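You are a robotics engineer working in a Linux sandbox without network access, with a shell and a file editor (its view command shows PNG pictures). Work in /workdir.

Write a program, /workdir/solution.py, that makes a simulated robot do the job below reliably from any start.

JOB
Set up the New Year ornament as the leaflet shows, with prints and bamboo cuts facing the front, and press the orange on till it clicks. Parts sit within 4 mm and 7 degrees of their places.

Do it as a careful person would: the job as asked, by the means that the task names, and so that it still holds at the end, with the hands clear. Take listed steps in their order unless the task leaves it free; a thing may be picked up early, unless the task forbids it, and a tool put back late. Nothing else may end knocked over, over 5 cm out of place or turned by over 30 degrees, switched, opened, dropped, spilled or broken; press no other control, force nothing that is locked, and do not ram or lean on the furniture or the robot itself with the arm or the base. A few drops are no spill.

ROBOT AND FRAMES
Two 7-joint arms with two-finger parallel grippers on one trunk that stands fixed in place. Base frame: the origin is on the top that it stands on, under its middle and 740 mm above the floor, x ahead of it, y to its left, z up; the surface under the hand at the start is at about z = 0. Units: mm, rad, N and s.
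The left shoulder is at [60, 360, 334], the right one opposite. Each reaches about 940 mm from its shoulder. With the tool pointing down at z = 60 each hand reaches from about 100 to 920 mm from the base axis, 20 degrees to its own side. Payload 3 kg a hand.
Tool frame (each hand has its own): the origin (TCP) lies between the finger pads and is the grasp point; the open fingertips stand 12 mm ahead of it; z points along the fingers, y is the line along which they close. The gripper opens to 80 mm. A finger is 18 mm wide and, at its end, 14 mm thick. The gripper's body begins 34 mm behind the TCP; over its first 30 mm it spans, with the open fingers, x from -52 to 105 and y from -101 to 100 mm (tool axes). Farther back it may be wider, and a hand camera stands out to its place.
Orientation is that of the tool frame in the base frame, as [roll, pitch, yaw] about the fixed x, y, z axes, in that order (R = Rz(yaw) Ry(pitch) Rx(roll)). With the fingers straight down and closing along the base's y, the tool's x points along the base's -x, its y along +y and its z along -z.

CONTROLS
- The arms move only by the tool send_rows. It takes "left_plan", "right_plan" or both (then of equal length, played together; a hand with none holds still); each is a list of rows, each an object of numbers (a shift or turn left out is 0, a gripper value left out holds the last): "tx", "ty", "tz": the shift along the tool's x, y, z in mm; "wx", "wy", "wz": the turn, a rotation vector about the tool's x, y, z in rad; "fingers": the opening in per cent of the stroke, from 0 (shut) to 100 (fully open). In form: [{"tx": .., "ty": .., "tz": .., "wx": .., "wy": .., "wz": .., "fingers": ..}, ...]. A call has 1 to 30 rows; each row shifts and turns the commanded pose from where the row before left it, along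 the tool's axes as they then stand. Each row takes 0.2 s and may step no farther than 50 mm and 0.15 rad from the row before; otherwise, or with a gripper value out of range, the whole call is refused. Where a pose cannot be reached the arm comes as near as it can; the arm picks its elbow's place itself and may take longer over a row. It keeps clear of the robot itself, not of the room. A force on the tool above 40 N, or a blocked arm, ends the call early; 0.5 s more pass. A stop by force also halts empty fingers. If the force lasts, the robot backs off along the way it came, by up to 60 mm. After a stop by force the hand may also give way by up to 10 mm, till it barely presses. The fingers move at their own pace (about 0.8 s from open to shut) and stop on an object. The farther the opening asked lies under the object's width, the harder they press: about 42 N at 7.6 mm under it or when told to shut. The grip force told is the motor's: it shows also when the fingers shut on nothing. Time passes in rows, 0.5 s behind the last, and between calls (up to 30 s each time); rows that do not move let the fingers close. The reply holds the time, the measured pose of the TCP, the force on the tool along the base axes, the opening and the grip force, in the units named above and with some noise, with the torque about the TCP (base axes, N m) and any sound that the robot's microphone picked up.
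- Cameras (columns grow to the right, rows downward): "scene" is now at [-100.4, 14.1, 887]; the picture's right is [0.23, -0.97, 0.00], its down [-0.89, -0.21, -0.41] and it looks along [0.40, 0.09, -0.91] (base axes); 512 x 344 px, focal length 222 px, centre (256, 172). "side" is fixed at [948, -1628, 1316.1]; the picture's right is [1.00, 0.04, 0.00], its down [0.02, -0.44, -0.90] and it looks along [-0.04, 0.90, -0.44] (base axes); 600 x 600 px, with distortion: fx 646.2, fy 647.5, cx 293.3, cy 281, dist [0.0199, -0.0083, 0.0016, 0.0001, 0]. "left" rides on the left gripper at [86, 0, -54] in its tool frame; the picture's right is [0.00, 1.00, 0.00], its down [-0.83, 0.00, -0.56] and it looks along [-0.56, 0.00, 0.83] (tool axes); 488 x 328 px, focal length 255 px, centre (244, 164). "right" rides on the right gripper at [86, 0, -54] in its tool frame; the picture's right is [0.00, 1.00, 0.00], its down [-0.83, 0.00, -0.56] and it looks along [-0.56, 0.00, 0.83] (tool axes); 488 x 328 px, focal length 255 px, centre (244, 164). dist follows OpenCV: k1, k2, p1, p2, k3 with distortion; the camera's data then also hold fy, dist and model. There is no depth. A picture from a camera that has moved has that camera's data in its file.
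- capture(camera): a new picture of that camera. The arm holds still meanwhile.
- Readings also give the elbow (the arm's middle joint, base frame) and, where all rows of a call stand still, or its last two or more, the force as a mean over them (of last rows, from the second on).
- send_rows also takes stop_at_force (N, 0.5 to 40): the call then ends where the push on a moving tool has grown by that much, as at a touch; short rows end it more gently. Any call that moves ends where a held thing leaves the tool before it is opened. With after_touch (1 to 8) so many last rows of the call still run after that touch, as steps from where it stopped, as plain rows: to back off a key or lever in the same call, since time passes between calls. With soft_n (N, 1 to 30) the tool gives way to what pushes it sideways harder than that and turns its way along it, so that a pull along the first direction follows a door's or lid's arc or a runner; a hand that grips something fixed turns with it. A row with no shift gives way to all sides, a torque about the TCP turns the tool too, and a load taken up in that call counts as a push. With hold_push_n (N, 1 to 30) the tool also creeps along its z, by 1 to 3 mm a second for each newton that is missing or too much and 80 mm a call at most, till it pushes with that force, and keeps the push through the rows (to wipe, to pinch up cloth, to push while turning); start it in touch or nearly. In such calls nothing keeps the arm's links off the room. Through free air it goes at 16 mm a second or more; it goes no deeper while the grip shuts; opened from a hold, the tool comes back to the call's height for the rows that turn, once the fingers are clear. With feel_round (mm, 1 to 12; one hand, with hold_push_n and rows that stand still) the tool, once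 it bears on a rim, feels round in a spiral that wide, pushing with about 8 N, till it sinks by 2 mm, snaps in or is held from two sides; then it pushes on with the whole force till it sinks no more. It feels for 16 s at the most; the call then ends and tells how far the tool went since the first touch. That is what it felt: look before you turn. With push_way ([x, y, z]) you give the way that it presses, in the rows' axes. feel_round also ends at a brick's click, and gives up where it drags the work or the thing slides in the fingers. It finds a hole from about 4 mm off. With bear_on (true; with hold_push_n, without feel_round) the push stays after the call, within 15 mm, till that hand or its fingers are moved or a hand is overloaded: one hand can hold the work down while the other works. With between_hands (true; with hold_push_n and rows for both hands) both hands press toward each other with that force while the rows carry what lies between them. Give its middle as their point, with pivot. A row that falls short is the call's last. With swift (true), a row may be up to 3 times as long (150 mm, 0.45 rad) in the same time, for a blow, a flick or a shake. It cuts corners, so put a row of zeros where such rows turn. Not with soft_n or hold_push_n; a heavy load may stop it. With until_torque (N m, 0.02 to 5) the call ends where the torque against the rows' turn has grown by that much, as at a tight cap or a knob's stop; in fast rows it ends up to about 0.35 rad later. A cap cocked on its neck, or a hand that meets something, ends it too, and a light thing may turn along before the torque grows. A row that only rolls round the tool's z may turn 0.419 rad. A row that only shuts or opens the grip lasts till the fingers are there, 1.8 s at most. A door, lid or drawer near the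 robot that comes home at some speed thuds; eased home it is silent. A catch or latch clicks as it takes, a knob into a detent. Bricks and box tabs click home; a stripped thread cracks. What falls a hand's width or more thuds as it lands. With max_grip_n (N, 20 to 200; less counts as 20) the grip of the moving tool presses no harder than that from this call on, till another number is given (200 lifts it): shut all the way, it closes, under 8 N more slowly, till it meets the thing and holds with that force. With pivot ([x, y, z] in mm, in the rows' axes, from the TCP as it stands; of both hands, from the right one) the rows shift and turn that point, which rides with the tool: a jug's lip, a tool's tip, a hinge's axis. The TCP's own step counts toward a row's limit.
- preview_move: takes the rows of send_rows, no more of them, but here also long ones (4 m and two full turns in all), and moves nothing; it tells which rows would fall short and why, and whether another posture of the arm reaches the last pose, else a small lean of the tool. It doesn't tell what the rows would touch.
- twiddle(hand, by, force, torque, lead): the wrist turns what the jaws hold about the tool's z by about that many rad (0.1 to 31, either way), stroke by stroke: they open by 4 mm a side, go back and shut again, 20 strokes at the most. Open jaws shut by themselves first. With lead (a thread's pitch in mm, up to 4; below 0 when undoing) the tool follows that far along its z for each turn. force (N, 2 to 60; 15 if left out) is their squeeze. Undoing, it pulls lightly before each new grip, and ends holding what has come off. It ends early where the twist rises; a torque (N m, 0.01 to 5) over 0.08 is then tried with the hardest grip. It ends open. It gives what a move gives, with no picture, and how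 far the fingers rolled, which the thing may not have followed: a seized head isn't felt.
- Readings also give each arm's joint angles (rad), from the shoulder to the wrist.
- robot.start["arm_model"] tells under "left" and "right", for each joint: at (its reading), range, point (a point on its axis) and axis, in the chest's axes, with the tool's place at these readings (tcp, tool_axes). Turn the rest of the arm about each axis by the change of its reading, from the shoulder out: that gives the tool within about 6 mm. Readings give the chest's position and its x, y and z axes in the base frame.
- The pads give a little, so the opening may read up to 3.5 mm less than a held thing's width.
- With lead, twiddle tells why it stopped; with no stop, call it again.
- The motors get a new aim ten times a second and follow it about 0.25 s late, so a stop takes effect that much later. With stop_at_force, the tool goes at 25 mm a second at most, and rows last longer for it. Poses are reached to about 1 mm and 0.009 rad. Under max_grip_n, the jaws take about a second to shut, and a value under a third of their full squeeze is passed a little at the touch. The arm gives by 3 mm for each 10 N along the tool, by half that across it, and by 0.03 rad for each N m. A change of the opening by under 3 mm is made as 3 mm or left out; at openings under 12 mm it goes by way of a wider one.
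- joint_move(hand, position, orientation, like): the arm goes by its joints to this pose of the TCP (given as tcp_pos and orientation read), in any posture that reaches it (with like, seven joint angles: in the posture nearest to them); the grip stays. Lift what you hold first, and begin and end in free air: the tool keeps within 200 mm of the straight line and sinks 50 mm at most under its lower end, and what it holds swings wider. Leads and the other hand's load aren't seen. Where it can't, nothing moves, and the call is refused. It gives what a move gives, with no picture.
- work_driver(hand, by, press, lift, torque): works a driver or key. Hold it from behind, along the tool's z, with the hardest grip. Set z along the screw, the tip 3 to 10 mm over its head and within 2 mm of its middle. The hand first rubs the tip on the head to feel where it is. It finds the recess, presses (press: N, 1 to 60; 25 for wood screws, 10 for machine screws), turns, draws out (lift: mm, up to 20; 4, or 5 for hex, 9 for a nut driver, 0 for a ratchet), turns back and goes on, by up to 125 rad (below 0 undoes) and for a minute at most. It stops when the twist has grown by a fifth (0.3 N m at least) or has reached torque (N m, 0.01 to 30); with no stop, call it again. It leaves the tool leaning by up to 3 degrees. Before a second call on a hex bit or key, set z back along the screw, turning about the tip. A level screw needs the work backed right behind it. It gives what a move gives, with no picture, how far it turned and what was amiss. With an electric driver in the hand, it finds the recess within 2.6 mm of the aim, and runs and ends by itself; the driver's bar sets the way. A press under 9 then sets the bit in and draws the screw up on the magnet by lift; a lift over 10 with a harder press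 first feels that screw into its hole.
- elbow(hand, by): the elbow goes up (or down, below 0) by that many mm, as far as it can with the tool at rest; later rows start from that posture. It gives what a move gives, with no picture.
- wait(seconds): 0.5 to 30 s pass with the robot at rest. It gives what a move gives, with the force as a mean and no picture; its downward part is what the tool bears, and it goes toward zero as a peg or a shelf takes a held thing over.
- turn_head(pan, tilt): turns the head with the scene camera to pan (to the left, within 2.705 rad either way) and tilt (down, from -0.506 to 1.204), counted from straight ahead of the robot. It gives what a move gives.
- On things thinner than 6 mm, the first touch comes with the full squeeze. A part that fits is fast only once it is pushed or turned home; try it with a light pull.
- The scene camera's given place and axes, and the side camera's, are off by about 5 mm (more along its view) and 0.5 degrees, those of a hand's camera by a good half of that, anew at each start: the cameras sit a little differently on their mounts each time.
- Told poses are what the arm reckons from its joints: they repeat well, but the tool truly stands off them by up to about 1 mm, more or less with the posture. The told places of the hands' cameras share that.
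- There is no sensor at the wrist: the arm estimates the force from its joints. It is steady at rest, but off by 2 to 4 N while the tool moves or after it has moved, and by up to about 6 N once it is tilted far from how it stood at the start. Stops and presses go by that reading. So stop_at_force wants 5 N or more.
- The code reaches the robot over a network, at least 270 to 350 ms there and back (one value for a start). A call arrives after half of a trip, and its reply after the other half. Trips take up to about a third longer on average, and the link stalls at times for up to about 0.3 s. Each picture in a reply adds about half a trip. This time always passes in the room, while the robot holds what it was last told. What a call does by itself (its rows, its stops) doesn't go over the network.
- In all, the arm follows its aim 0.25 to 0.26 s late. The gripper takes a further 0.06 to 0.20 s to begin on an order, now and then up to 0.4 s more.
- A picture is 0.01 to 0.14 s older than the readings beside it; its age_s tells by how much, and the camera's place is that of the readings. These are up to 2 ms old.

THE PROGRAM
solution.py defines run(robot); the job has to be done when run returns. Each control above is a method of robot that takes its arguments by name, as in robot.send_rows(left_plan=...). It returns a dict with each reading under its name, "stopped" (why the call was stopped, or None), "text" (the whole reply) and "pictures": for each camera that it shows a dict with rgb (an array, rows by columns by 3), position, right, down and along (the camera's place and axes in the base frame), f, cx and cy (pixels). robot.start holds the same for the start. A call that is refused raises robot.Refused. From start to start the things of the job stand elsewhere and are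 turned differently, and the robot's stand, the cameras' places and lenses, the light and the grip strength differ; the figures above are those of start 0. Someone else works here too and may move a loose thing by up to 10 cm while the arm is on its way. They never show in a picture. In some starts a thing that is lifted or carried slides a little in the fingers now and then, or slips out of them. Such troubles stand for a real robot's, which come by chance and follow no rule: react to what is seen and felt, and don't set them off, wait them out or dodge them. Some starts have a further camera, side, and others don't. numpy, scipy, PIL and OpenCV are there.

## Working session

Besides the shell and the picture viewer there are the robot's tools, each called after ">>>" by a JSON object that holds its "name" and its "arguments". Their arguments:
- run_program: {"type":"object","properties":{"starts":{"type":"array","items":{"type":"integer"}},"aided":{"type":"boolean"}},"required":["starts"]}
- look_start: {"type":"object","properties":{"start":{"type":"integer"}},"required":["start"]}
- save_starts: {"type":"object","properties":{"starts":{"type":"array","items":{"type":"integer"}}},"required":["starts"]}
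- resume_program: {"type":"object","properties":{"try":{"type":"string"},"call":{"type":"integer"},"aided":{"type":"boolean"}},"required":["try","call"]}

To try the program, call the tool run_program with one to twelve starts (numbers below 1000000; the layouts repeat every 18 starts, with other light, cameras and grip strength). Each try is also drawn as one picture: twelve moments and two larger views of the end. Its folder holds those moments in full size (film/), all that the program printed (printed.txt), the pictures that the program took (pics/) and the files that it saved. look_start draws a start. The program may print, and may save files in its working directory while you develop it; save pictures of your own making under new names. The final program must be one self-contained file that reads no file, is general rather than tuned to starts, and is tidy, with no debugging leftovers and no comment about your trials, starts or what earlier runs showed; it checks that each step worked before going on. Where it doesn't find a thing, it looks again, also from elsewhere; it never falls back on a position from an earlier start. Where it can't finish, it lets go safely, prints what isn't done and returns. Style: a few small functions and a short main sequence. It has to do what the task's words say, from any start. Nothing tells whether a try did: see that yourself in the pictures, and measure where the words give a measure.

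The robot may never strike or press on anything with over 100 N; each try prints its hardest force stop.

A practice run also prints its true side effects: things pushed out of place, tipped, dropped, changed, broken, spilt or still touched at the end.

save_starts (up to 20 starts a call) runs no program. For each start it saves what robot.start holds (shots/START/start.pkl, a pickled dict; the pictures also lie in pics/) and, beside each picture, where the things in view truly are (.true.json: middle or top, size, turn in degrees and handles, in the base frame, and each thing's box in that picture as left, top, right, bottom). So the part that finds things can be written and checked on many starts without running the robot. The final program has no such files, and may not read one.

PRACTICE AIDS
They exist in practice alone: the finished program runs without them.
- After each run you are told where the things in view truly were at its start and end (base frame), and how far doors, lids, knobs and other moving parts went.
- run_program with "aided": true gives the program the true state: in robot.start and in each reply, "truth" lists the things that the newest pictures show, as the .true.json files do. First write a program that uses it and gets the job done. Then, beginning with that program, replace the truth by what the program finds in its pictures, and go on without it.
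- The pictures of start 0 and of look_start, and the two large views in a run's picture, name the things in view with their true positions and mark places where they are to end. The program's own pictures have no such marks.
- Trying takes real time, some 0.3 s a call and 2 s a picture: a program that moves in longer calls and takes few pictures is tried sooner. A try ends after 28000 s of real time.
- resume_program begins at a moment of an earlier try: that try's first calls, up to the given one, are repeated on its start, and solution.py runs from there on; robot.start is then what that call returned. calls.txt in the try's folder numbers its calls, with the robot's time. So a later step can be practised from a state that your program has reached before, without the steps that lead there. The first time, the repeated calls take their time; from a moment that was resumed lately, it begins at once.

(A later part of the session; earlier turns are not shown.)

```bash
cd /workdir && ls && wc -l src/* && cat build.py dev_log.py && cat src/a_base* src/b_shape* src/c_parts*
```

```text
__pycache__
_joined.py
build.py
calib.py
dev_log.py
dev_probe.py
dev_slip.py
dev_survey.py
devlib.py
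dims.py
kin.py
lay.py
layouts.pkl
lib.py
m1.py
m2.py
measure.py
mont.py
o1.txt
o2.txt
old
ortho.py
pics
r1.py
r2.py
r3.py
r4.py
refine.py
runs
shots
show.py
show2.py
solution.py
src
start0
t1.py
t10.py
t11.py
t12.py
t13.py
t14.py
t15.py
t16.py
t17.py
t18.py
t19.py
t2.py
t20.py
t21.py
t3.py
t30.py
t31.py
t4.py
t5.py
t6.py
t7.py
t8.py
t9.py
   93 src/a_base.py
  119 src/b_shape.py
  154 src/c_parts.py
  229 src/d_vision.py
  101 src/e_arm.py
  232 src/f_motion.py
  171 src/g_find.py
  116 src/h_grasp.py
  171 src/i_job.py
   73 src/j_main.py
 1459 total
"""python build.py [dev.py ...]: joins src/*.py (and any dev files) into solution.py"""
import glob,sys
parts=[open(f).read().strip('\n') for f in sorted(glob.glob('/workdir/src/*.py'))+sys.argv[1:]]
open('/workdir/solution.py','w').write('\n\n\n'.join(parts)+'\n')
import pickle,time,traceback
np.set_printoptions(precision=1,suppress=True,linewidth=200)
_NAMES={'lacquer board':'board','offering stand foot':'foot','offering tray':'tray','straw tub':'tub','bamboo bundle':'bamboo','sake barrel':'barrel','gold screen':'screen','red fan':'fan','greeting plaque':'plaque','toy orange':'orange','ornament holder':'holder'}
_S=dict(truth=[],n=0,t0=time.time(),log=open('log.txt','w'),shots=0)
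def _p(*a): print(*a,file=_S['log'],flush=True)
def _truth_err(thing):
    T=thing.world(); c=apply(T,thing.shape.middle)
    u=[u for u in _S['truth'] if _NAMES.get(u['name'],u['name'])==thing.name]
    if not u: return ''
    u=min(u,key=lambda u:norm(u['centre']-c)); p=thing.kind.period or 1e-3
    return 'err %s yaw %.0f tilt %.0f/%s'%(c-u['centre'],(yaw_of(T)/DEG-u['yaw']+p/2)%p-p/2,np.arccos(min(T[2,2],1))/DEG,u['tilt'])
def LOG(what,cell,t,shots,seat=None):
    _S['n']+=1; n=_S['n']; head='%3d c%d t%.0f'%(n,_S.get('calls',0),time.time()-_S['t0'])
    if t is None:
        for t in cell.things: _p(head,what,t.name,t.world()[:3,3],'%.0f'%(yaw_of(t.world())/DEG),_truth_err(t))
        return
    m=''
    if shots:
        m='merit %.2f '%seen(cell,shots,t)+' '.join('%s%.2f/%d'%(s.arm.side[0],*support([s],[t],cell.things)) for s in shots)
        state=dict(what=what,thing=cell.things.index(t),base=cell.things.index(seat.base) if seat else None,things=[(x.name,x.world()) for x in cell.things],truth=_S['truth'],
                   shots=[dict(side=s.arm.side,jpg=cv2.imencode('.png',s.raw)[1],f=s.f,centre=s.centre,stance=s.stance.T,tool=s.tool,mount=s.arm.mount.T,gain=s.arm.gain,balls=s.balls,table=s.table,width=s.width,load=s.arm.load is t) for s in shots])
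        pickle.dump(state,open('s%03d.pkl'%n,'wb'))
    arm=[a for a in cell.arms if a.load is t]
    _p(head,t.name,what,m,'miss',seat.miss() if seat else '',_truth_err(t) if shots else '','slip %s'%(twist(arm[0].slip.T)*[1,1,1,57,57,57]) if arm and shots else '')
_run,_init,_call=run,Shot.__init__,Cell.call
def _keep(self,arm,picture,*a):
    _init(self,arm,picture,*a); self.raw=picture['rgb']; self.tool=arm.tool; self.width=arm.width
Shot.__init__=_keep
def _logged(self,control,**k):
    r=_call(self,control,**k); _S['calls']=_S.get('calls',0)+1
    if r['stopped']: _p('    stopped:',control,r['stopped'])
    if r.get('sound') or 'heard' in r['text'] or 'click' in r['text'] or 'thud' in r['text']: _p('    sound:',r.get('sound'),r['text'][-200:].replace('\n',' | '))
    return r
Cell.call=_logged
def run(robot):
    cap=robot.capture
    def capture(**k):
        r=cap(**k); _S['calls']=_S.get('calls',0)+1
        for t in r.get('truth') or []:
            same=[u for u in _S['truth'] if u['name']==t['name']]
            if len(same)>=(2 if t['name'] in('straw tub','bamboo bundle') else 1) or any(norm(np.subtract(u['centre'],t['centre']))<15 for u in same):
                seen_now=[x['centre'] for x in r['truth'] if x is not t]
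                same=[u for u in same if u['centre'] not in seen_now] or same
                _S['truth'].remove(min(same,key=lambda u:norm(np.subtract(u['centre'],t['centre']))))
            _S['truth']=_S['truth']+[t]
        return r
    robot.capture=capture
    try: _run(robot)
    except Exception:
        _p(traceback.format_exc()); print(traceback.format_exc()[-400:])
"""Sets up the New Year ornament.

Every thing is known as a small mesh. The hands' cameras find the meshes by colour and fit them by their
edges. One hand carries a part while the other hand's camera watches it go into its place.
Lengths are in mm and angles in rad; a pose is a 4 x 4 matrix, and the front of a thing is its -y.
"""
import copy
import functools
import itertools

import cv2
import numpy as np
from scipy.sparse.csgraph import dijkstra
from scipy.spatial import ConvexHull
from scipy.spatial.transform import Rotation

DEG = np.pi / 180
X, Y, Z = np.eye(3)
DICE = np.random.default_rng(0)


class Trouble(Exception):
    """A step did not work out."""


class NoWay(Trouble):
    """An arm cannot get there."""


# ---------------------------------------------------------------- poses

def frame(axes, origin):
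    """Poses from rotation matrices and origins."""
    T = np.zeros(np.broadcast_shapes(np.shape(axes)[:-2], np.shape(origin)[:-1]) + (4, 4))
    T[..., :3, :3], T[..., :3, 3], T[..., 3, 3] = axes, origin, 1
    return T


def spin(axis, angle):
    """Rotation matrices about a unit axis."""
    K, angle = np.cross(np.eye(3), axis), np.asarray(angle)[..., None, None]
    return np.eye(3) + np.sin(angle) * K + (1 - np.cos(angle)) * (K @ K)


def pose(shift=(0, 0, 0), turn=(0, 0, 0)):
    return frame(Rotation.from_rotvec(turn).as_matrix(), shift)


def flat(x=0, y=0, z=0, yaw=0):
    return frame(spin(Z, yaw), np.stack(np.broadcast_arrays(x, y, z), -1))


def inv(T):
    axes = np.swapaxes(T[..., :3, :3], -1, -2)
    return frame(axes, -(axes @ T[..., :3, 3:])[..., 0])


def apply(T, points):
    """The points (or one point) as carried by each pose."""
    if np.ndim(points) == 1:
        return T[..., :3, :3] @ points + T[..., :3, 3]
    return points @ np.swapaxes(T[..., :3, :3], -1, -2) + T[..., None, :3, 3]


def twist(T):
    """Shift and rotation vector of a pose."""
    return np.r_[T[:3, 3], Rotation.from_matrix(T[:3, :3]).as_rotvec()]


def apart(A, B):
    """Distance and angle between two poses."""
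    return norm(twist(inv(A) @ B).reshape(2, 3))


def yaw_of(T):
    return np.arctan2(T[1, 0] - T[0, 1], T[0, 0] + T[1, 1])


def dot(a, b):
    return np.einsum('...k,...k->...', a, b)


def norm(v):
    return np.sqrt(dot(v, v))


def unit(v):
    return v / np.maximum(norm(v), 1e-9)[..., None]


def grid(*values):
    """All combinations of the values, a row each."""
    return np.array(list(itertools.product(*values)), float)
# ---------------------------------------------------------------- meshes and blocks

def circle(r, n=32):
    a = np.arange(n) * 2 * np.pi / n
    return r * np.c_[np.cos(a), np.sin(a)]


def arc(r, half_angle, n=13):
    """Points on a circle, left and right of its top."""
    a = np.linspace(half_angle, -half_angle, n)
    return r * np.c_[np.sin(a), np.cos(a)]


def rect(a, b):
    return np.array([[a, -b], [a, b], [-a, b], [-a, -b]], float)


def octagon(half, cut):
    corner = np.array([[half, half - cut], [half - cut, half]])
    return np.vstack([corner @ spin(Z, k * np.pi / 2)[:2, :2].T for k in range(4)])


def loft(*rows, at=np.eye(4)):
    """A skin over rows of (outline, height, colour up to the next outline), running out, up and in."""
    points = np.array([np.c_[line, np.broadcast_to(z, len(line))] for line, z, _ in rows])
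    return apply(at, points), np.array([colour for _, _, colour in rows[:-1]], float)


def lathe(*rows, at=np.eye(4), n=32):
    return loft(*[(circle(r, n), z, colour) for r, z, colour in rows], at=at)


def slab(line, low, high, side, top=None, at=np.eye(4)):
    top, hub = top or side, line * 0 + line.mean(0)
    return loft((hub, low, side), (line, low, side), (line, high, top), (hub, high, top), at=at)


def tube(outer, inner, low, high, side, top, inside, at=np.eye(4)):
    rows = (outer, low, side), (outer, high, top), (inner, high, inside), (inner, low, top), (outer, low, top)
    return loft(*rows, at=at)


def cast(faces, rays):
    """The nearest triangle along each ray from the origin, and 1 / its depth (0 for a miss)."""
    if not len(faces):
        return np.zeros(len(rays), int), np.zeros(len(rays))
    solve = np.linalg.inv(faces).transpose(2, 0, 1).astype(np.float32)
    a, b, c = rays.astype(np.float32) @ solve.transpose(0, 2, 1)
    nearness = (a + b + c) * (np.minimum(np.minimum(a, b), c) >= 0)
    return nearness.argmax(1), nearness.max(1)


class Shape:
    """Coloured triangles, the edges that may show in a picture, and dots spread over the surface."""
    SIDES = unit(np.delete(grid(*[(-1, 0, 1)] * 3), 13, 0))

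    def __init__(self, *skins):
        faces, colours, ends, sides, marked = [], [], [], [], []
        for points, colour in skins:
            ahead = np.roll(points, -1, 1)
            normal = unit(np.cross(ahead[1:] - points[:-1], points[1:] - ahead[:-1]))
            for corners in ((points[:-1], ahead[:-1], ahead[1:]), (points[:-1], ahead[1:], points[1:])):
                faces.append(np.stack(corners, 2).reshape(-1, 3, 3))
                colours.append(np.repeat(colour, points.shape[1], 0))
            change = np.r_[True, (colour[1:] != colour[:-1]).any(1), True]
            padded = np.concatenate([normal[:1], normal, normal[-1:]])
            ends += [np.stack([points, ahead], 2), np.stack([points[:-1], points[1:]], 2)]
            sides += [np.stack([padded[:-1], padded[1:]], 2), np.stack([np.roll(normal, 1, 1), normal], 2)]
            marked += [np.repeat(change, points.shape[1]), np.zeros(normal[..., 0].size, bool)]
        faces, colours = np.concatenate(faces), np.concatenate(colours)
        span = np.cross(faces[:, 1] - faces[:, 0], faces[:, 2] - faces[:, 0]) / 2
        real = norm(span) > 1e-6
        self.faces, self.colours, self.normals = faces[real], colours[real], unit(span[real])
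        self.ends, self.sides = (np.concatenate([a.reshape(-1, 2, 3) for a in part]) for part in (ends, sides))
        self.marked = np.concatenate(marked) | (dot(self.sides[:, 0], self.sides[:, 1]) < 0.75)
        self.corners = np.unique(self.faces.reshape(-1, 3).round(1), axis=0)
        self.middle = (self.corners.min(0) + self.corners.max(0)) / 2
        self.radius = norm(self.corners - self.middle).max()
        self.scatter(norm(span[real]))

    def scatter(self, areas, n=1500):
        """Spreads the dots evenly, and notes for each of SIDES which of them the shape does not hide from there."""
        a, b, c = np.outer([0.8191725, 0.6710436, 0.5497005], np.arange(n) + 0.5) % 1
        which = np.searchsorted(np.cumsum(areas), a * areas.sum())
        self.dots = np.einsum('cn,nck->nk', [1 - b ** 0.5, b ** 0.5 * c, b ** 0.5 * (1 - c)], self.faces[which])
        self.dot_faces, self.area, self.shown = which, areas.sum(), np.zeros((len(self.SIDES), n), bool)
        for side, shown in zip(self.SIDES, self.shown):
            eye = self.middle + 6 * self.radius * side
            faces, rays = self.faces - eye, self.dots - eye
            nearness = cast(faces[dot(self.normals, faces[:, 0]) < -1e-3], rays)[1]
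            shown[:] = (nearness < 1 + 0.05 / norm(rays)) | (abs(dot(self.normals[which], unit(rays)) - 0.1) < 0.2)

    def lit(self, T, faces):
        """The faces' colours under light from above."""
        return self.colours[faces] * (1 - np.outer(1 - self.normals[faces] @ T[2, :3], [0.31, 0.365, 0.44]))


def block(a, b, low, high, at=np.eye(4), corner=0, wall=1000):
    """Something to keep clear of: a box of half sizes a and b, perhaps with round corners or hollow."""
    return at @ flat(z=(low + high) / 2), np.array([a, b, (high - low) / 2]), corner, wall


def drum(r, low, high, at=np.eye(4)):
    return block(r, r, low, high, at, corner=r)


def clearance(spheres, blocks, floor=0, far=50):
    """Least distance of each set of balls from the blocks and a level floor, up to `far`."""
    centres, radii = spheres.reshape(-1, 4)[:, :3], spheres.reshape(-1, 4)[:, 3]
    least = np.minimum(centres[:, 2] - radii - floor, far)
    low = np.flatnonzero(centres[:, 2] - radii < far + max([T[2, 3] + abs(T[2, :3]) @ h for T, h, _, _ in blocks] + [0]))
    for T, half, corner, wall in blocks:
        near = low[norm(centres[low] - T[:3, 3]) - radii[low] < norm(half) + far]
        x, y, z = (abs((centres[near] - T[:3, 3]) @ T[:3, :3]) - half + [corner, corner, 0]).T
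        side = np.where((x > 0) & (y > 0), np.hypot(x, y), np.maximum(x, y)) - corner
        side = np.maximum(side, -side - wall)
        distance = np.where((side > 0) & (z > 0), np.hypot(side, z), np.maximum(side, z))
        least[near] = np.minimum(least[near], distance - radii[near])
    return least.reshape(spheres.shape[:-1]).min(-1)
# ---------------------------------------------------------------- the things

PAD = 55
TABLE, BLACK, INK, WHITE, PAPER = (190, 165, 125), (51, 51, 51), (70, 60, 50), (209, 210, 206), (197, 193, 189)
GOLD, BRASS, GILT, RED, ORANGE = (190, 155, 72), (74, 58, 30), (210, 164, 77), (185, 60, 55), (195, 116, 48)
WOOD, BEECH, DIM_WOOD, BROWN = (187, 168, 130), (160, 133, 97), (128, 113, 86), (140, 110, 75)
STRAW, ROPE, CREAM, SHADE = (160, 134, 85), (85, 72, 44), (196, 186, 153), (82, 68, 50)
GREEN, PINE, CUT, PITH = (75, 129, 62), (46, 62, 43), (218, 215, 172), (180, 172, 122)
UPRIGHT = pose(turn=(np.pi / 2, 0, 0))
LEAN = pose((0, -96, 0), (65 * DEG, 0, 0))
POLES = ((0, 6, 92), (-5.3, -3.1, 74), (5.3, -3.1, 60))
RINGS = ((-100, 18, 19), (100, 18, 19), (80, -50, 17))
ALL_ROUND, ACROSS, ALONG = range(0, 360, 10), (0, 180), (90, 270)


class Kind:
    """A mesh, its blocks, and its holds: (point, width, headings of the hand, dislike).

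    `period` is the turn in degrees after which it looks the same, 0 for a round thing; `yaws` are the ways
    it may face, and `rests` the ways it may lie after a fall."""

    def __init__(self, name, skins, blocks, holds=(), period=360, yaws=None, rests=()):
        self.name, self.skins, self.blocks, self.holds, self.period = name, skins, blocks, holds, period
        self.shape, self.yaws, self.rests = Shape(*skins), np.array(yaws or range(0, period or 1, 15)) * DEG, rests


def joined(name, members):
    """One kind for a group of (kind, pose)."""
    return Kind(name, [(apply(T, points), colours) for kind, T in members for points, colours in kind.skins], [])


def on_side(radius, length, step):
    """The poses of a thing that lies on its side, rolled by steps of so many degrees."""
    return flat(z=radius) @ UPRIGHT @ flat(z=-length / 2, yaw=np.arange(0, 360, step) * DEG)


def clips(y, low, high, side, top):
    return [slab(rect(10, 1.7), low, high, side, top, flat(x, y + k)) for x in (-60, 60) for k in (-4.8, 4.8)]


def turned(colour, radii, heights):
    return lathe(*[(r, z, colour) for r, z in zip(radii, heights)], n=40)


def pole(x, y, z):
    outer, inner = circle(5.3, 16), circle(3.3, 16)
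    return loft((outer, 28, GREEN), (outer, z + 1.6 * outer[:, 1], CUT), (inner, z + 1.6 * inner[:, 1], PITH),
                (inner * 0, z, PITH), at=flat(x, y))


def hold_on_poles(heading):
    across = spin(Z, heading * DEG)[:, 1]
    offsets = np.array(POLES) @ across
    middle = 56 * Z + across * (offsets.max() + offsets.min()) / 2
    return middle, np.ptp(offsets) + 10.4, [heading], (heading % 60 > 0) / 2


BOARD = Kind('board', [
    slab(rect(137.8, 81.8), -1, 13, BLACK), slab(octagon(22.8, 5), 14, 21, BLACK), *clips(70, 14, 31, BRASS, GOLD),
    *[tube(circle(r + 2), circle(r), 14, 22, BRASS, GOLD, BRASS, flat(x, y)) for x, y, r in RINGS],
    tube(rect(16.5, 6), rect(14.4, 3.9), 14, 26, BRASS, GOLD, BRASS, flat(-80, -52)),
    *[slab(rect(2.5, 6.4), 14, 26.5, BRASS, GOLD, flat(x, 70)) for x in (-103.5, 103.5)]],
    [block(138, 82, 0, 14), block(23, 23, 0, 21), block(106, 7, 0, 32, flat(0, 70)), block(17, 6, 0, 27, flat(-80, -52)),
     *[drum(r + 2, 0, 22, flat(x, y)) for x, y, r in RINGS]], [((0, 0, 27.5), 45.6, ACROSS + ALONG, 0)])
HOLDER = Kind('holder', [
    slab(rect(130, 45), 0, 8, BEECH), *clips(30, 8, 28, BEECH, BEECH),
    tube(rect(9.5, 5.5), rect(7.3, 3.4), 8, 26, BEECH, BEECH, DIM_WOOD, flat(-50, -30)),
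    tube(rect(16.5, 6), rect(14.4, 3.9), 8, 22, BEECH, BEECH, DIM_WOOD, flat(60, -30))],
    [block(130, 45, 0, 28)])
LEAFLET = Kind('leaflet', [
    slab(rect(210, 145.5) + [0, 145.5], -1.5, 0, PAPER, at=LEAN), slab(rect(210, 96), 0, 1.5, (163, 155, 144))],
    [block(215, 150, -60, 6, LEAN @ flat(0, 145.5)), block(215, 60, 0, 170, flat(0, 45))],
    yaws=range(-135, -40, 15))
FOOT = Kind('foot', [
    tube(octagon(27, 7.6), octagon(24.5, 6.2), 0, 44, WOOD, WOOD, DIM_WOOD), slab(octagon(24.5, 6.2), 0, 0.2, SHADE),
    *[slab(circle(7, 16) + [0, 22], 26, 27.1, SHADE, at=flat(yaw=k * np.pi / 2) @ UPRIGHT) for k in range(4)]],
    [block(27, 27, 0, 44, corner=8)], [((0, 0, 30), 54, ACROSS + ALONG, 0)], period=90, rests=on_side(27, 44, 360))
SCREEN = Kind('screen', [
    slab(rect(99.9, 1.9), 0, 124.9, (115, 95, 78), INK), slab(rect(97.7, 60) + [0, 62.4], 0, 1.95, GILT, at=UPRIGHT),
    slab(circle(12.2, 16) + [64.3, 102.2], 1, 2, RED, at=UPRIGHT)],
    [block(100, 2, 0, 125)], [((-32, 0, 106), 4, [0], 0), ((32, 0, 106), 4, [180], 0), ((0, 0, 106), 4, ACROSS, 3)])
TRAY = Kind('tray', [
    loft((octagon(0, 0), 7.3, WOOD), (octagon(50, 16), 7.3, WOOD), (octagon(50, 16), 25, WOOD),
         (octagon(47, 14.2), 25, DIM_WOOD), (octagon(47, 14.2), 11, BEECH), (octagon(0, 0), 11, BEECH)),
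    slab(octagon(22.8, 5), 0, 7.3, DIM_WOOD), lathe((45, 11.2, RED), (38, 11.2, WHITE), (0, 11.2, WHITE), n=4),
    slab(circle(6, 16), 11, 21.5, WOOD, at=flat(0, -5)),
    tube(rect(9.5, 5.5), rect(7.35, 3.45), 11, 29, (135, 50, 45), RED, (110, 35, 35), flat(0, 38))],
    [block(50, 50, 8, 25, corner=22, wall=3), block(50, 50, 8, 11, corner=22), drum(6, 0, 21.5, flat(0, -5)),
     block(9.5, 5.5, 11, 29, flat(0, 38))],
    [((0, -5, 25.5), 12, ALL_ROUND, 0.5), ((0, -48.5, 25.5), 3, ACROSS, 0),
     ((-48.5, 0, 25.5), 3, ALONG, 0), ((48.5, 0, 25.5), 3, ALONG, 0)])
LARGE = Kind('large mochi', [
    turned(WHITE, (7, 22, 26.9, 29, 28, 26.9, 23.6, 17.9, 10, 5, 5, 4, 0),
           (0, 0, 1.8, 6.5, 14.4, 18.7, 22.6, 25.2, 25.7, 25.7, 32.2, 33.8, 33.8))],
    [drum(29, 0, 26), drum(5, 0, 34)], [((0, 0, 20), 58, ALL_ROUND, 0)], period=0)
FAN = Kind('fan', [
    slab(np.vstack([[0, 40], arc(56, 58 * DEG) + [0, 50]]), -1.5, 1.5, RED, at=UPRIGHT), slab(rect(5.9, 2), 0, 50, INK),
    slab(circle(11, 16) + [0, 89], 1, 1.7, GILT, at=UPRIGHT)],
    [block(6, 2, 0, 60), block(30, 1.5, 55, 106), block(48, 1.5, 68, 96)], [((0, 0, 88), 3, ACROSS, 0)])
SMALL = Kind('small mochi', [
    turned(WHITE, (6, 17.6, 21.1, 22.9, 22.1, 21.1, 18.5, 14.2, 8, 3.5, 3.5, 2.5, 0),
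           (0, 0, 1.8, 5.5, 12.2, 15.6, 18.7, 20.9, 21.2, 21.2, 27.6, 29, 29))],
    [drum(23, 0, 22), drum(4, 0, 29)], [((0, 0, 17), 46, ALL_ROUND, 0)], period=0)
FRUIT = Kind('orange', [
    turned(ORANGE, (4, 7, 10.9, 13.8, 15.2, 14.5, 12.4, 8.8, 3, 0), (0, 0, 2.6, 6.2, 11, 15.8, 19.5, 22.5, 24.2, 24.2))],
    [drum(15, 0, 25)], [((0, 0, 16.5), 30, ALL_ROUND, 0)], period=0)
TUB = Kind('tub', [
    lathe((0, 0, STRAW), (16.7, 0, STRAW), (17.2, 12.1, ROPE), (17.2, 15.5, STRAW), (17.2, 25.1, ROPE),
          (17.2, 28.5, STRAW), (17.1, 33.8, STRAW), (13.7, 33.8, ROPE), (12.8, 5, (46, 37, 23)), (0, 5, ROPE))],
    [drum(17, 0, 34)], [((0, 0, 30), 34, ALL_ROUND, 0)], period=0, rests=on_side(17, 34, 360))
BAMBOO = Kind('bamboo', [slab(circle(11.5), 0, 28, PINE), *[pole(*p) for p in POLES]],
              [drum(11.5, 0, 36), *[drum(5.2, 0, z + 8, flat(x, y)) for x, y, z in POLES]],
              [hold_on_poles(heading) for heading in ALL_ROUND], rests=on_side(11.5, 100, 40))
BARREL = Kind('barrel', [
    lathe((0, 0, CREAM), (14.3, 0, CREAM), (15.9, 10, BROWN), (15.9, 11.8, CREAM), (16.2, 21, CREAM),
          (15.5, 32.7, BROWN), (15.5, 34.7, CREAM), (15, 36, CREAM), (0, 36, CREAM)),
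    loft(*[(-np.vstack([arc(16.4, 37 * DEG, 9), arc(15, 37 * DEG, 9)[::-1]]), z, RED) for z in (11.8, 32.4)])],
    [drum(16, 0, 36)], [((0, 0, 30), 32, ALL_ROUND, 0)], rests=on_side(16, 36, 60))
PLAQUE = Kind('plaque', [slab(rect(13, 2.5), 0, 66, WOOD)], [block(13, 2.5, 0, 66)],
              [((0, 0, 52), 26, ALONG, 0), ((0, 0, 52), 5, ACROSS, 0)])
SLOTS = {SCREEN: flat(0, 30, 8), FAN: flat(-50, -30, 8), PLAQUE: flat(60, -30, 8)}


class Node:
    """A pose within a parent's; a fit to pictures may adjust it."""

    def __init__(self, T=np.eye(4), parent=None):
        self.T, self.parent = T, parent

    def chain(self):
        return (self.parent.chain() if self.parent else []) + [self]

    def world(self):
        return self.parent.world() @ self.T if self.parent else self.T

    def attach(self, parent, T=None):
        """Hands it to another parent, at the given pose in the base frame or where it is."""
        T = self.world() if T is None else T
        self.parent, self.T = parent, inv(parent.world()) @ T if parent else T


class Thing(Node):
    def __init__(self, kind, T=np.eye(4), parent=None):
        super().__init__(T, parent)
        self.kind, self.shape, self.name = kind, kind.shape, kind.name

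    def blocks(self):
        return [(self.world() @ T, *rest) for T, *rest in self.kind.blocks]

    def centre(self):
        return apply(self.world(), self.shape.middle)

    def upright(self):
        return self.world()[2, 2] > np.cos(8 * DEG)
```

```bash
cd /workdir && cat src/d_vision* src/e_arm*
```

```text
# ---------------------------------------------------------------- pictures

def tint(rgb):
    """Brightness and two hues, in units of their usual scatter."""
    r, g, b = np.moveaxis(np.log(np.maximum(np.float32(rgb), 0) + 14), -1, 0)
    hues = 4 * np.arcsinh(7.5 * (r - g) - 0.67), 3.5 * np.arcsinh(5.3 * b - 2.65 * (r + g) + 1.33)
    return np.stack([1.6 * (r + g + b), *hues], -1)


def agreement(a, b):
    """Log likelihood that two tints are of one colour."""
    return np.maximum(-dot(a - b, a - b) / 2, -4)


class Shot:
    """A picture from a hand's camera, with the robot's balls as they then stood and the table's edges."""

    def __init__(self, arm, picture, robot_balls, table):
        self.arm, self.stance, self.balls, self.table = arm, arm.stance, robot_balls, table
        self.f, self.centre = picture['f'], np.array([picture['cx'], picture['cy']]) - 0.5
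        self.image = cv2.GaussianBlur(picture['rgb'].astype(np.float32), (0, 0), 0.5)
        self.size = np.array(self.image.shape[1::-1])

    def balance(self):
        """Scales the colours so that the table looks the same in every camera and light."""
        self.image /= self.arm.gain
        self.tint = tint(self.image)

    def exposed(self, colours):
        """Colours as this camera can show them."""
        return np.minimum(colours, 253 / self.arm.gain)

    def pad_colour(self):
        """The colour of the open fingers' pads, which stay dark where the table is overexposed."""
        pads = grid((7, 9, 11), (-49, -47, -45, 45, 47, 49), (3, 5, 7))
        u, v = self.pixels(apply(inv(self.arm.mount.T), pads)).astype(int).T
        return np.median(self.image[v, u], 0)

    def camera(self):
        return self.stance.T @ self.arm.mount.T

    def view(self, thing):
        return inv(self.camera()) @ thing.world()

    def pixels(self, points):
        return points[..., :2] / np.maximum(points[..., 2:], 1) * self.f + self.centre

    def rays(self, pixels):
        return np.c_[(pixels - self.centre) / self.f, np.ones(len(pixels))]

    def within(self, pixels):
        return ((pixels > 3) & (pixels < self.size - 4)).all(-1)

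    def trace(self, rays, things):
        """Depth and colour of what each ray meets; NaN where the colour is not known."""
        camera, along = self.camera(), unit(rays)
        depth = -camera[2, 3] / np.minimum(rays @ camera[2, :3], -1e-3)
        spot = apply(camera, rays * depth[:, None])
        colour = np.where(on_table(self.table, spot)[:, None], TABLE, np.nan)
        for thing in things:
            view, shape = self.view(thing), thing.shape
            near = np.flatnonzero(norm(np.cross(along, apply(view, shape.middle))) < shape.radius)
            if len(near):
                faces = apply(view, shape.faces.reshape(-1, 3)).reshape(-1, 3, 3)
                front = np.flatnonzero(dot(shape.normals @ view[:3, :3].T, faces[:, 0]) < -1e-3)
                which, nearness = cast(faces[front], rays[near])
                hit = nearness * depth[near] > 1
                depth[near[hit]], colour[near[hit]] = 1 / nearness[hit], shape.lit(thing.world(), front[which[hit]])
        spheres = carried(inv(camera), self.balls)
        spheres = spheres[(norm(spheres[:, :3]) > spheres[:, 3] + 30) & (spheres[:, 2] > 0)].astype(np.float32)
        ahead = along.astype(np.float32) @ spheres[:, :3].T
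        inside = (spheres[:, 3] + 1.5) ** 2 - dot(spheres[:, :3], spheres[:, :3]) + ahead ** 2
        robot = np.where((inside > 0) & (ahead > 0), ahead - np.sqrt(abs(inside)), np.inf).min(1) * along[:, 2]
        colour[robot < depth] = np.nan
        return np.minimum(depth, robot), colour

    def outline(self, thing, things):
        """Points on the edges that a thing should show, their directions, and the colour steps across them."""
        view, shape = self.view(thing), thing.shape
        ends = apply(view, shape.ends.reshape(-1, 3)).reshape(-1, 2, 3)
        facing = dot(shape.sides @ view[:3, :3].T, ends.mean(1)[:, None]) < 0
        edges = np.flatnonzero(facing.any(1) & shape.marked | (facing[:, 0] != facing[:, 1]))
        lengths = norm(ends[edges, 1] - ends[edges, 0]) / np.maximum(ends[edges, :, 2].mean(1), 80) * self.f
        run, step = np.r_[0, np.cumsum(lengths)], max(2, lengths.sum() / 1200)
        marks = np.arange(step / 2, run[-1], step)
        k = np.searchsorted(run, marks) - 1
        first, way = shape.ends[edges[k], 0], np.diff(shape.ends[edges[k]], axis=1)[:, 0]
        points, way = first + way * ((marks - run[k]) / lengths[k])[:, None], unit(way)
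        seen, pixels, normals = self.project(thing, points, way)
        keep = self.within(pixels) & (seen[:, 2] > 25)
        points, way, seen, pixels, normals = (a[keep] for a in (points, way, seen, pixels, normals))
        depth, colour = self.trace(self.rays(np.vstack([pixels + k * normals for k in (0, -0.7, 0.7)])), things)
        keep, (_, before, after) = np.split(depth, 3)[0] > seen[:, 2] - 0.6, np.split(self.exposed(colour), 3)
        return points[keep], way[keep], (after - before)[keep]

    def project(self, thing, points, way):
        """Edge points in the camera's frame, their pixels, and the edges' normals in the picture."""
        view = self.view(thing)
        seen, pixels = apply(view, points), self.pixels(apply(view, points))
        return seen, pixels, unit(self.pixels(apply(view, points + 0.1 * way)) - pixels) @ [[0, -1], [1, 0]]

    def seek(self, pixels, normals, steps, reach, lenience=0.45):
        """How far along each normal the picture has an edge, and how clearly (0 to 1).

        An edge with other colours than expected, as beside a shadow, counts by the share `lenience`."""
        s, rows = np.arange(-np.ceil(reach) - 1, np.ceil(reach) + 1.1, 0.5), np.arange(len(pixels))
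        line, side = pixels[:, None] + normals[:, None] * s[:, None], (normals @ [[0, 1], [-1, 0]])[:, None]
        profile = sum(cv2.remap(self.image, np.float32(line + k * side), None, cv2.INTER_CUBIC) for k in (-1, 0, 1)) / 3
        slope, s = profile[:, 2:] - profile[:, :-2], s[2:-2]
        expected = np.maximum(dot(slope, unit(steps)[:, None]), lenience * norm(slope))
        answer = np.where(norm(steps)[:, None] > 45, expected, norm(slope))
        left, middle, right = answer[:, :-2], answer[:, 1:-1], answer[:, 2:]
        peaks = np.where((middle >= left) & (middle > right), middle, 0) * np.exp(-(s / reach) ** 2 / 2)
        best = peaks.argmax(1)
        a, b, c, strength = left[rows, best], middle[rows, best], right[rows, best], peaks[rows, best]
        offset = s[best] + np.clip((a - c) / np.minimum(a - 2 * b + c, -1e-6), -1, 1) / 4
        return offset, np.clip(strength / 25, 0, 1) * (strength > 4)

    def bare_table(self):
        """The points of the table's plane that nothing of the robot hides, and their colours."""
        pixels = grid(*(range(8, n - 8, 6) for n in self.size))
        depth, colour = self.trace(self.rays(pixels), [])
        free = ~np.isnan(colour[:, 0])
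        u, v = pixels[free].astype(int).T
        return apply(self.camera(), self.rays(pixels[free]) * depth[free, None]), cv2.blur(self.image, (7, 7))[v, u]

    def set_backdrop(self, things):
        """Notes for each pixel how near the known things are, and how well they explain its colour."""
        columns, rows = self.size // 4
        depth, colour = self.trace(self.rays(grid(range(rows), range(columns))[:, ::-1] * 4 + 1.5), things)
        self.depth, colour = (cv2.resize(np.float32(a).reshape(rows, columns, -1), tuple(self.size.tolist()),
                                         interpolation=cv2.INTER_NEAREST) for a in (depth, colour))
        fits = [agreement(self.tint, tint(self.exposed(colour * k))) - abs(k - 1) for k in (1.15, 1, 0.8, 0.62)]
        self.explained = np.nan_to_num(np.max(fits, 0), nan=-0.5)

    def bleached(self, things):
        """A copy in which all that the known things don't explain looks like blank paper."""
        self.set_backdrop(things)
        strange = cv2.morphologyEx(np.uint8(self.explained < -2.5), cv2.MORPH_CLOSE, np.ones((13, 13)))
        plain = copy.copy(self)
        plain.image = np.where(strange[..., None], np.float32((150, 145, 140)), self.image)
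        plain.tint = tint(plain.image)
        return plain

    def strangeness(self, points):
        """How badly the backdrop explains the pixels around the points (0 to 4); NaN where they are out of view."""
        seen = apply(inv(self.camera()), points)
        pixels = self.pixels(seen)
        u, v = np.clip(pixels, 0, self.size - 1).astype(int).T
        in_view = self.within(pixels) & (seen[:, 2] > 25) & (seen[:, 2] < self.depth[v, u] + 6)
        return np.where(in_view, -cv2.blur(self.explained, (9, 9))[v, u], np.nan)

    def likeness(self, kind, poses, dots):
        """For each pose, how much better the thing explains the colours than the backdrop, and its area in view."""
        shape, views = kind.shape, np.float32(inv(self.camera()) @ poses)
        score, area = np.zeros((2, len(poses)))
        middle = apply(views, shape.middle)
        which = np.flatnonzero((abs(middle[:, :2]) < middle[:, 2:] * self.size / 2 / self.f + shape.radius).all(1))
        normals = shape.normals[shape.dot_faces[:dots]]
        expected = tint(self.exposed(shape.lit(poses[0], shape.dot_faces[:dots])))
        for part in np.array_split(which, len(which) * dots // 200000 + 1):
            eyes, points = inv(views[part])[:, :3, 3], apply(views[part], np.float32(shape.dots[:dots]))
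            pixels, depth = self.pixels(points), np.maximum(points[..., 2], 60)
            u, v = np.moveaxis(np.clip(pixels + 0.5, 0, self.size - 1).astype(int), -1, 0)
            shown = shape.shown[((eyes - shape.middle) @ shape.SIDES.T).argmax(1), :dots] & self.within(pixels)
            shown &= (depth > 60) & (depth < self.depth[v, u] + 6)
            facing = np.maximum(eyes @ normals.T - dot(normals, shape.dots[:dots]), 0)
            weight = shown * facing * shape.area / dots * self.f ** 2 / (depth * depth * depth)
            gain = agreement(self.tint[v, u], expected) - self.explained[v, u]
            score[part], area[part] = (weight * gain).sum(1), weight.sum(1)
        return score, area


def on_table(table, points):
    return (points[:, :2] @ table[:, :2].T + table[:, 2] < 0).all(1)


def leeway(shift, turn, lift=None, tilt=None):
    """How far a fit may move a node (one sigma, in mm and degrees), along and about its own axes."""
    lift, tilt = lift or shift, tilt or turn
    return np.array([shift, shift, lift, tilt * DEG, tilt * DEG, turn * DEG])


def fit(shots, subjects, things, loose, reaches=(4, 3, 2, 1.5, 1.5)):
    """Adjusts the loose nodes (node: leeway) till the subjects' edges lie on those in the pictures."""
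    nodes, outlines = list(loose), {}
    before, sigma = [inv(node.T) for node in nodes], np.concatenate(list(loose.values()))
    for turn, reach in enumerate(reaches):
        slopes, offsets, weights = [np.zeros((0, len(sigma)))], [[]], [[]]
        for shot, thing in itertools.product(shots, subjects):
            if turn == 0 or reaches[turn - 1] > 3:
                outlines[shot, thing] = shot.outline(thing, things)
            points, way, steps = outlines[shot, thing]
            if not len(points):
                continue
            seen, pixels, normals = shot.project(thing, points, way)
            offset, weight = shot.seek(pixels, normals, steps, reach)
            pull = np.c_[normals, -dot(normals, seen[:, :2]) / seen[:, 2]] * shot.f / seen[:, 2:]
            slope = np.zeros((len(points), len(nodes), 6))
            for sign, chain in ((1, thing.chain()), (-1, (shot.stance, shot.arm.mount))):
                T = inv(shot.camera())
                for node in chain:
                    T = T @ node.T
                    if node in loose:
                        levers = np.cross(seen - T[:3, 3], pull)
                        slope[:, nodes.index(node)] += sign * np.c_[pull @ T[:3, :3], levers @ T[:3, :3]]
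            slopes.append(slope.reshape(len(points), -1))
            offsets.append(offset)
            weights.append(weight * 80 / (80 + weight.sum()))  # a mesh's flaws are common to all its points
        J, offset, weight = map(np.concatenate, (slopes, offsets, weights))
        moved, change = np.concatenate([twist(T @ node.T) for T, node in zip(before, nodes)]), np.zeros(len(sigma))
        for scale in reach / np.array([1.5, 2, 3, 4, 4]):
            W = J.T * weight / (1 + ((offset - J @ change) / scale) ** 2)
            change = np.linalg.solve(W @ J + np.diag(sigma ** -2), W @ offset - moved / sigma ** 2)
        for node, step in zip(nodes, change.reshape(-1, 2, 3)):
            node.T = node.T @ pose(*step)


def support(shots, subjects, things):
    """The share of the subjects' strong edges that the pictures show within a pixel, and their number."""
    found = expected = 0
    for shot, thing in itertools.product(shots, subjects):
        points, way, steps = shot.outline(thing, things)
        strong = norm(steps) > 45
        if strong.any():
            _, pixels, normals = shot.project(thing, points[strong], way[strong])
            offset, weight = shot.seek(pixels, normals, steps[strong], 1.5, lenience=0)
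            found, expected = found + ((abs(offset) < 1) & (weight > 0.2)).sum(), expected + strong.sum()
    return found / max(expected, 1), expected
# ---------------------------------------------------------------- the arms' geometry

def balls(radius, centres):
    return np.c_[centres, np.broadcast_to(radius, len(centres))]


def carried(T, spheres):
    """The balls (x, y, z, radius) as carried by each pose."""
    centres = apply(T, spheres[:, :3])
    return np.concatenate([centres, np.broadcast_to(spheres[:, 3:], centres.shape[:-1] + (1,))], -1)


def gap(some, others):
    """Least distance between two sets of balls."""
    between = norm(some[..., :, None, :3] - others[..., None, :, :3])
    return (between - some[..., :, None, 3] - others[..., None, :, 3]).min((-1, -2))


ROUGH_HAND = np.vstack([balls(42, grid([0], [-75, -38, 0, 38, 75], [-68])),
                        balls(24, grid([0], [-45, -15, 15, 45], [-12])),
                        balls(28, [[90, 0, -65], [50, 0, -80], [-38, 0, -62]]),
                        balls(50, [[0, 0, -130], [0, 45, -130]])])
HAND_BODY = np.vstack([balls(12, grid([-12, 12], np.linspace(-95, 95, 15), [-42])),
                       balls(27, grid([0], np.linspace(-84, 82, 10), [-62])),
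                       balls(33, grid([0], np.linspace(-78, 76, 7), [-88])),
                       balls(13, grid([-43], [-9, 9], [-53, -71])),
                       balls(14, grid([82, 99], [-6, 6], [-57, -73])),
                       balls(12, [[40, 0, -87], [55, 0, -81], [70, 0, -76]]),
                       balls(48, [[0, 0, -130], [0, 0, -165]]), balls(34, [[0, 62, -132]])])
FINGER = np.vstack([balls(4.5, grid([-4.7, 0, 4.7], np.linspace(inner, outer, 2 + (outer > 14)), [z]))
                    for z, inner, outer in ((7.7, 4.5, 9.5), (2, 4.5, 10.5), (-4, 5.5, 13), (-10, 9, 16),
                                            (-16, 11, 19), (-23, 10, 22), (-30, 7, 22))])


def finger_balls(tools, openings):
    return np.concatenate([carried(tools @ flat(yaw=yaw) @ flat(y=openings / 2), FINGER) for yaw in (0, np.pi)], -2)


def swing(axis, u, v):
    """The angle about the axis that takes u towards v."""
    return np.arctan2(dot(np.cross(u, v), axis), dot(u, v) - dot(u, axis) * dot(v, axis))


def swing_twice(a, b, u, v, branch):
    """The angles about two square axes that take u to v, turning about b first."""
    middle = (dot(v, a)[..., None] * a + dot(u, b)[..., None] * b
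              + (branch * np.sqrt(dot(u, u) - dot(v, a) ** 2 - dot(u, b) ** 2))[..., None] * np.cross(a, b))
    return swing(a, middle, v), swing(b, u, middle)


class Linkage:
    """The joints of one arm, with balls for its links."""

    def __init__(self, start, side):
        model = start['arm_model'][side]
        chest = frame(np.transpose(start['chest axes']), start['chest position'])
        self.at, (self.low, self.high) = np.array(model['at']), np.transpose(model['range'])
        self.points, self.axes = apply(chest, np.array(model['point'])), unit(model['axis'] @ chest[:3, :3].T)
        self.tool_at = chest @ frame(Rotation.from_matrix(np.transpose(model['tool_axes'])).as_matrix(), model['tcp'])
        (shoulder, _, upper, elbow, wrist, _, flange), a = self.points, self.axes
        back, up = a[4] * np.sign(a[4] @ (elbow - wrist)), -self.tool_at[:3, 2]
        inward = -a[5] * np.sign(shoulder[1])
        self.link_balls = [
            (0, balls(66, [shoulder + 60 * a[1], shoulder - 60 * a[1]])),
            (1, balls(62, np.linspace(shoulder, upper, 5)[1:4])),
            (2, balls(66, [elbow + 50 * a[3], elbow - 50 * a[3]])),
            (4, balls(60, [wrist + 340 * back, wrist + 280 * back, wrist + 220 * back])),
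            (4, balls([42, 42, 55], [wrist + k * back + j * inward for k, j in ((150, 60), (80, 85), (0, 70))])),
            (5, balls(54, [wrist, flange + 75 * up, flange + 140 * up]))]

    def turn(self, joint, by):
        axes = spin(self.axes[joint], by)
        return frame(axes, self.points[joint] - axes @ self.points[joint])

    def forward(self, q):
        """The tool's pose and the links' balls for joint angles."""
        links = list(itertools.accumulate((self.turn(j, q[..., j] - self.at[j]) for j in range(7)), np.matmul))
        return links[6] @ self.tool_at, np.concatenate([carried(links[j], b) for j, b in self.link_balls], -2)

    @np.errstate(invalid='ignore')
    def postures(self, tools):
        """A fan of joint angles for each tool pose; NaN where one is out of range."""
        (shoulder, _, _, elbow, wrist, _, _), a = self.points, self.axes
        d7 = np.linspace(self.low[6] + 0.1, self.high[6] - 0.1, 48)[:, None, None] - self.at[6]
        G = (tools @ inv(self.tool_at))[..., None, None, None, :, :] @ self.turn(6, -d7)
        u, v, span = wrist - elbow, shoulder - elbow, apply(inv(G), shoulder) - wrist
        d4 = swing(a[3], u, v) - np.arccos((u @ u + v @ v - dot(span, span)) / (2 * norm(u) * norm(v)))
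        both = np.array([1, -1])
        d5, d6 = swing_twice(a[4], a[5], span, apply(self.turn(3, -d4), shoulder) - wrist, both[:, None])
        R = G[..., :3, :3] @ spin(a[5], -d6) @ spin(a[4], -d5) @ spin(a[3], -d4)
        d1, d2 = swing_twice(a[0], a[1], a[2], R @ a[2], both)
        d3 = swing(a[2], a[3], spin(a[1], -d2) @ spin(a[0], -d1) @ R @ a[3])
        q = np.stack(np.broadcast_arrays(d1, d2, d3, d4, d5, d6, d7), -1) + self.at
        q = ((q - self.low) % (2 * np.pi) + self.low).reshape(tools.shape[:-2] + (-1, 7))
        q[~((q > self.low + 0.05) & (q < self.high - 0.05)).all(-1)] = np.nan
        return q

    def strain(self, q):
        """How awkward a posture is."""
        room = np.minimum(q - self.low, self.high - q)
        return np.exp(-room / 0.2).sum(-1) * 2 + q ** 2 @ [0.03, 0, 0.12, 0, 0.06, 0, 0]
```

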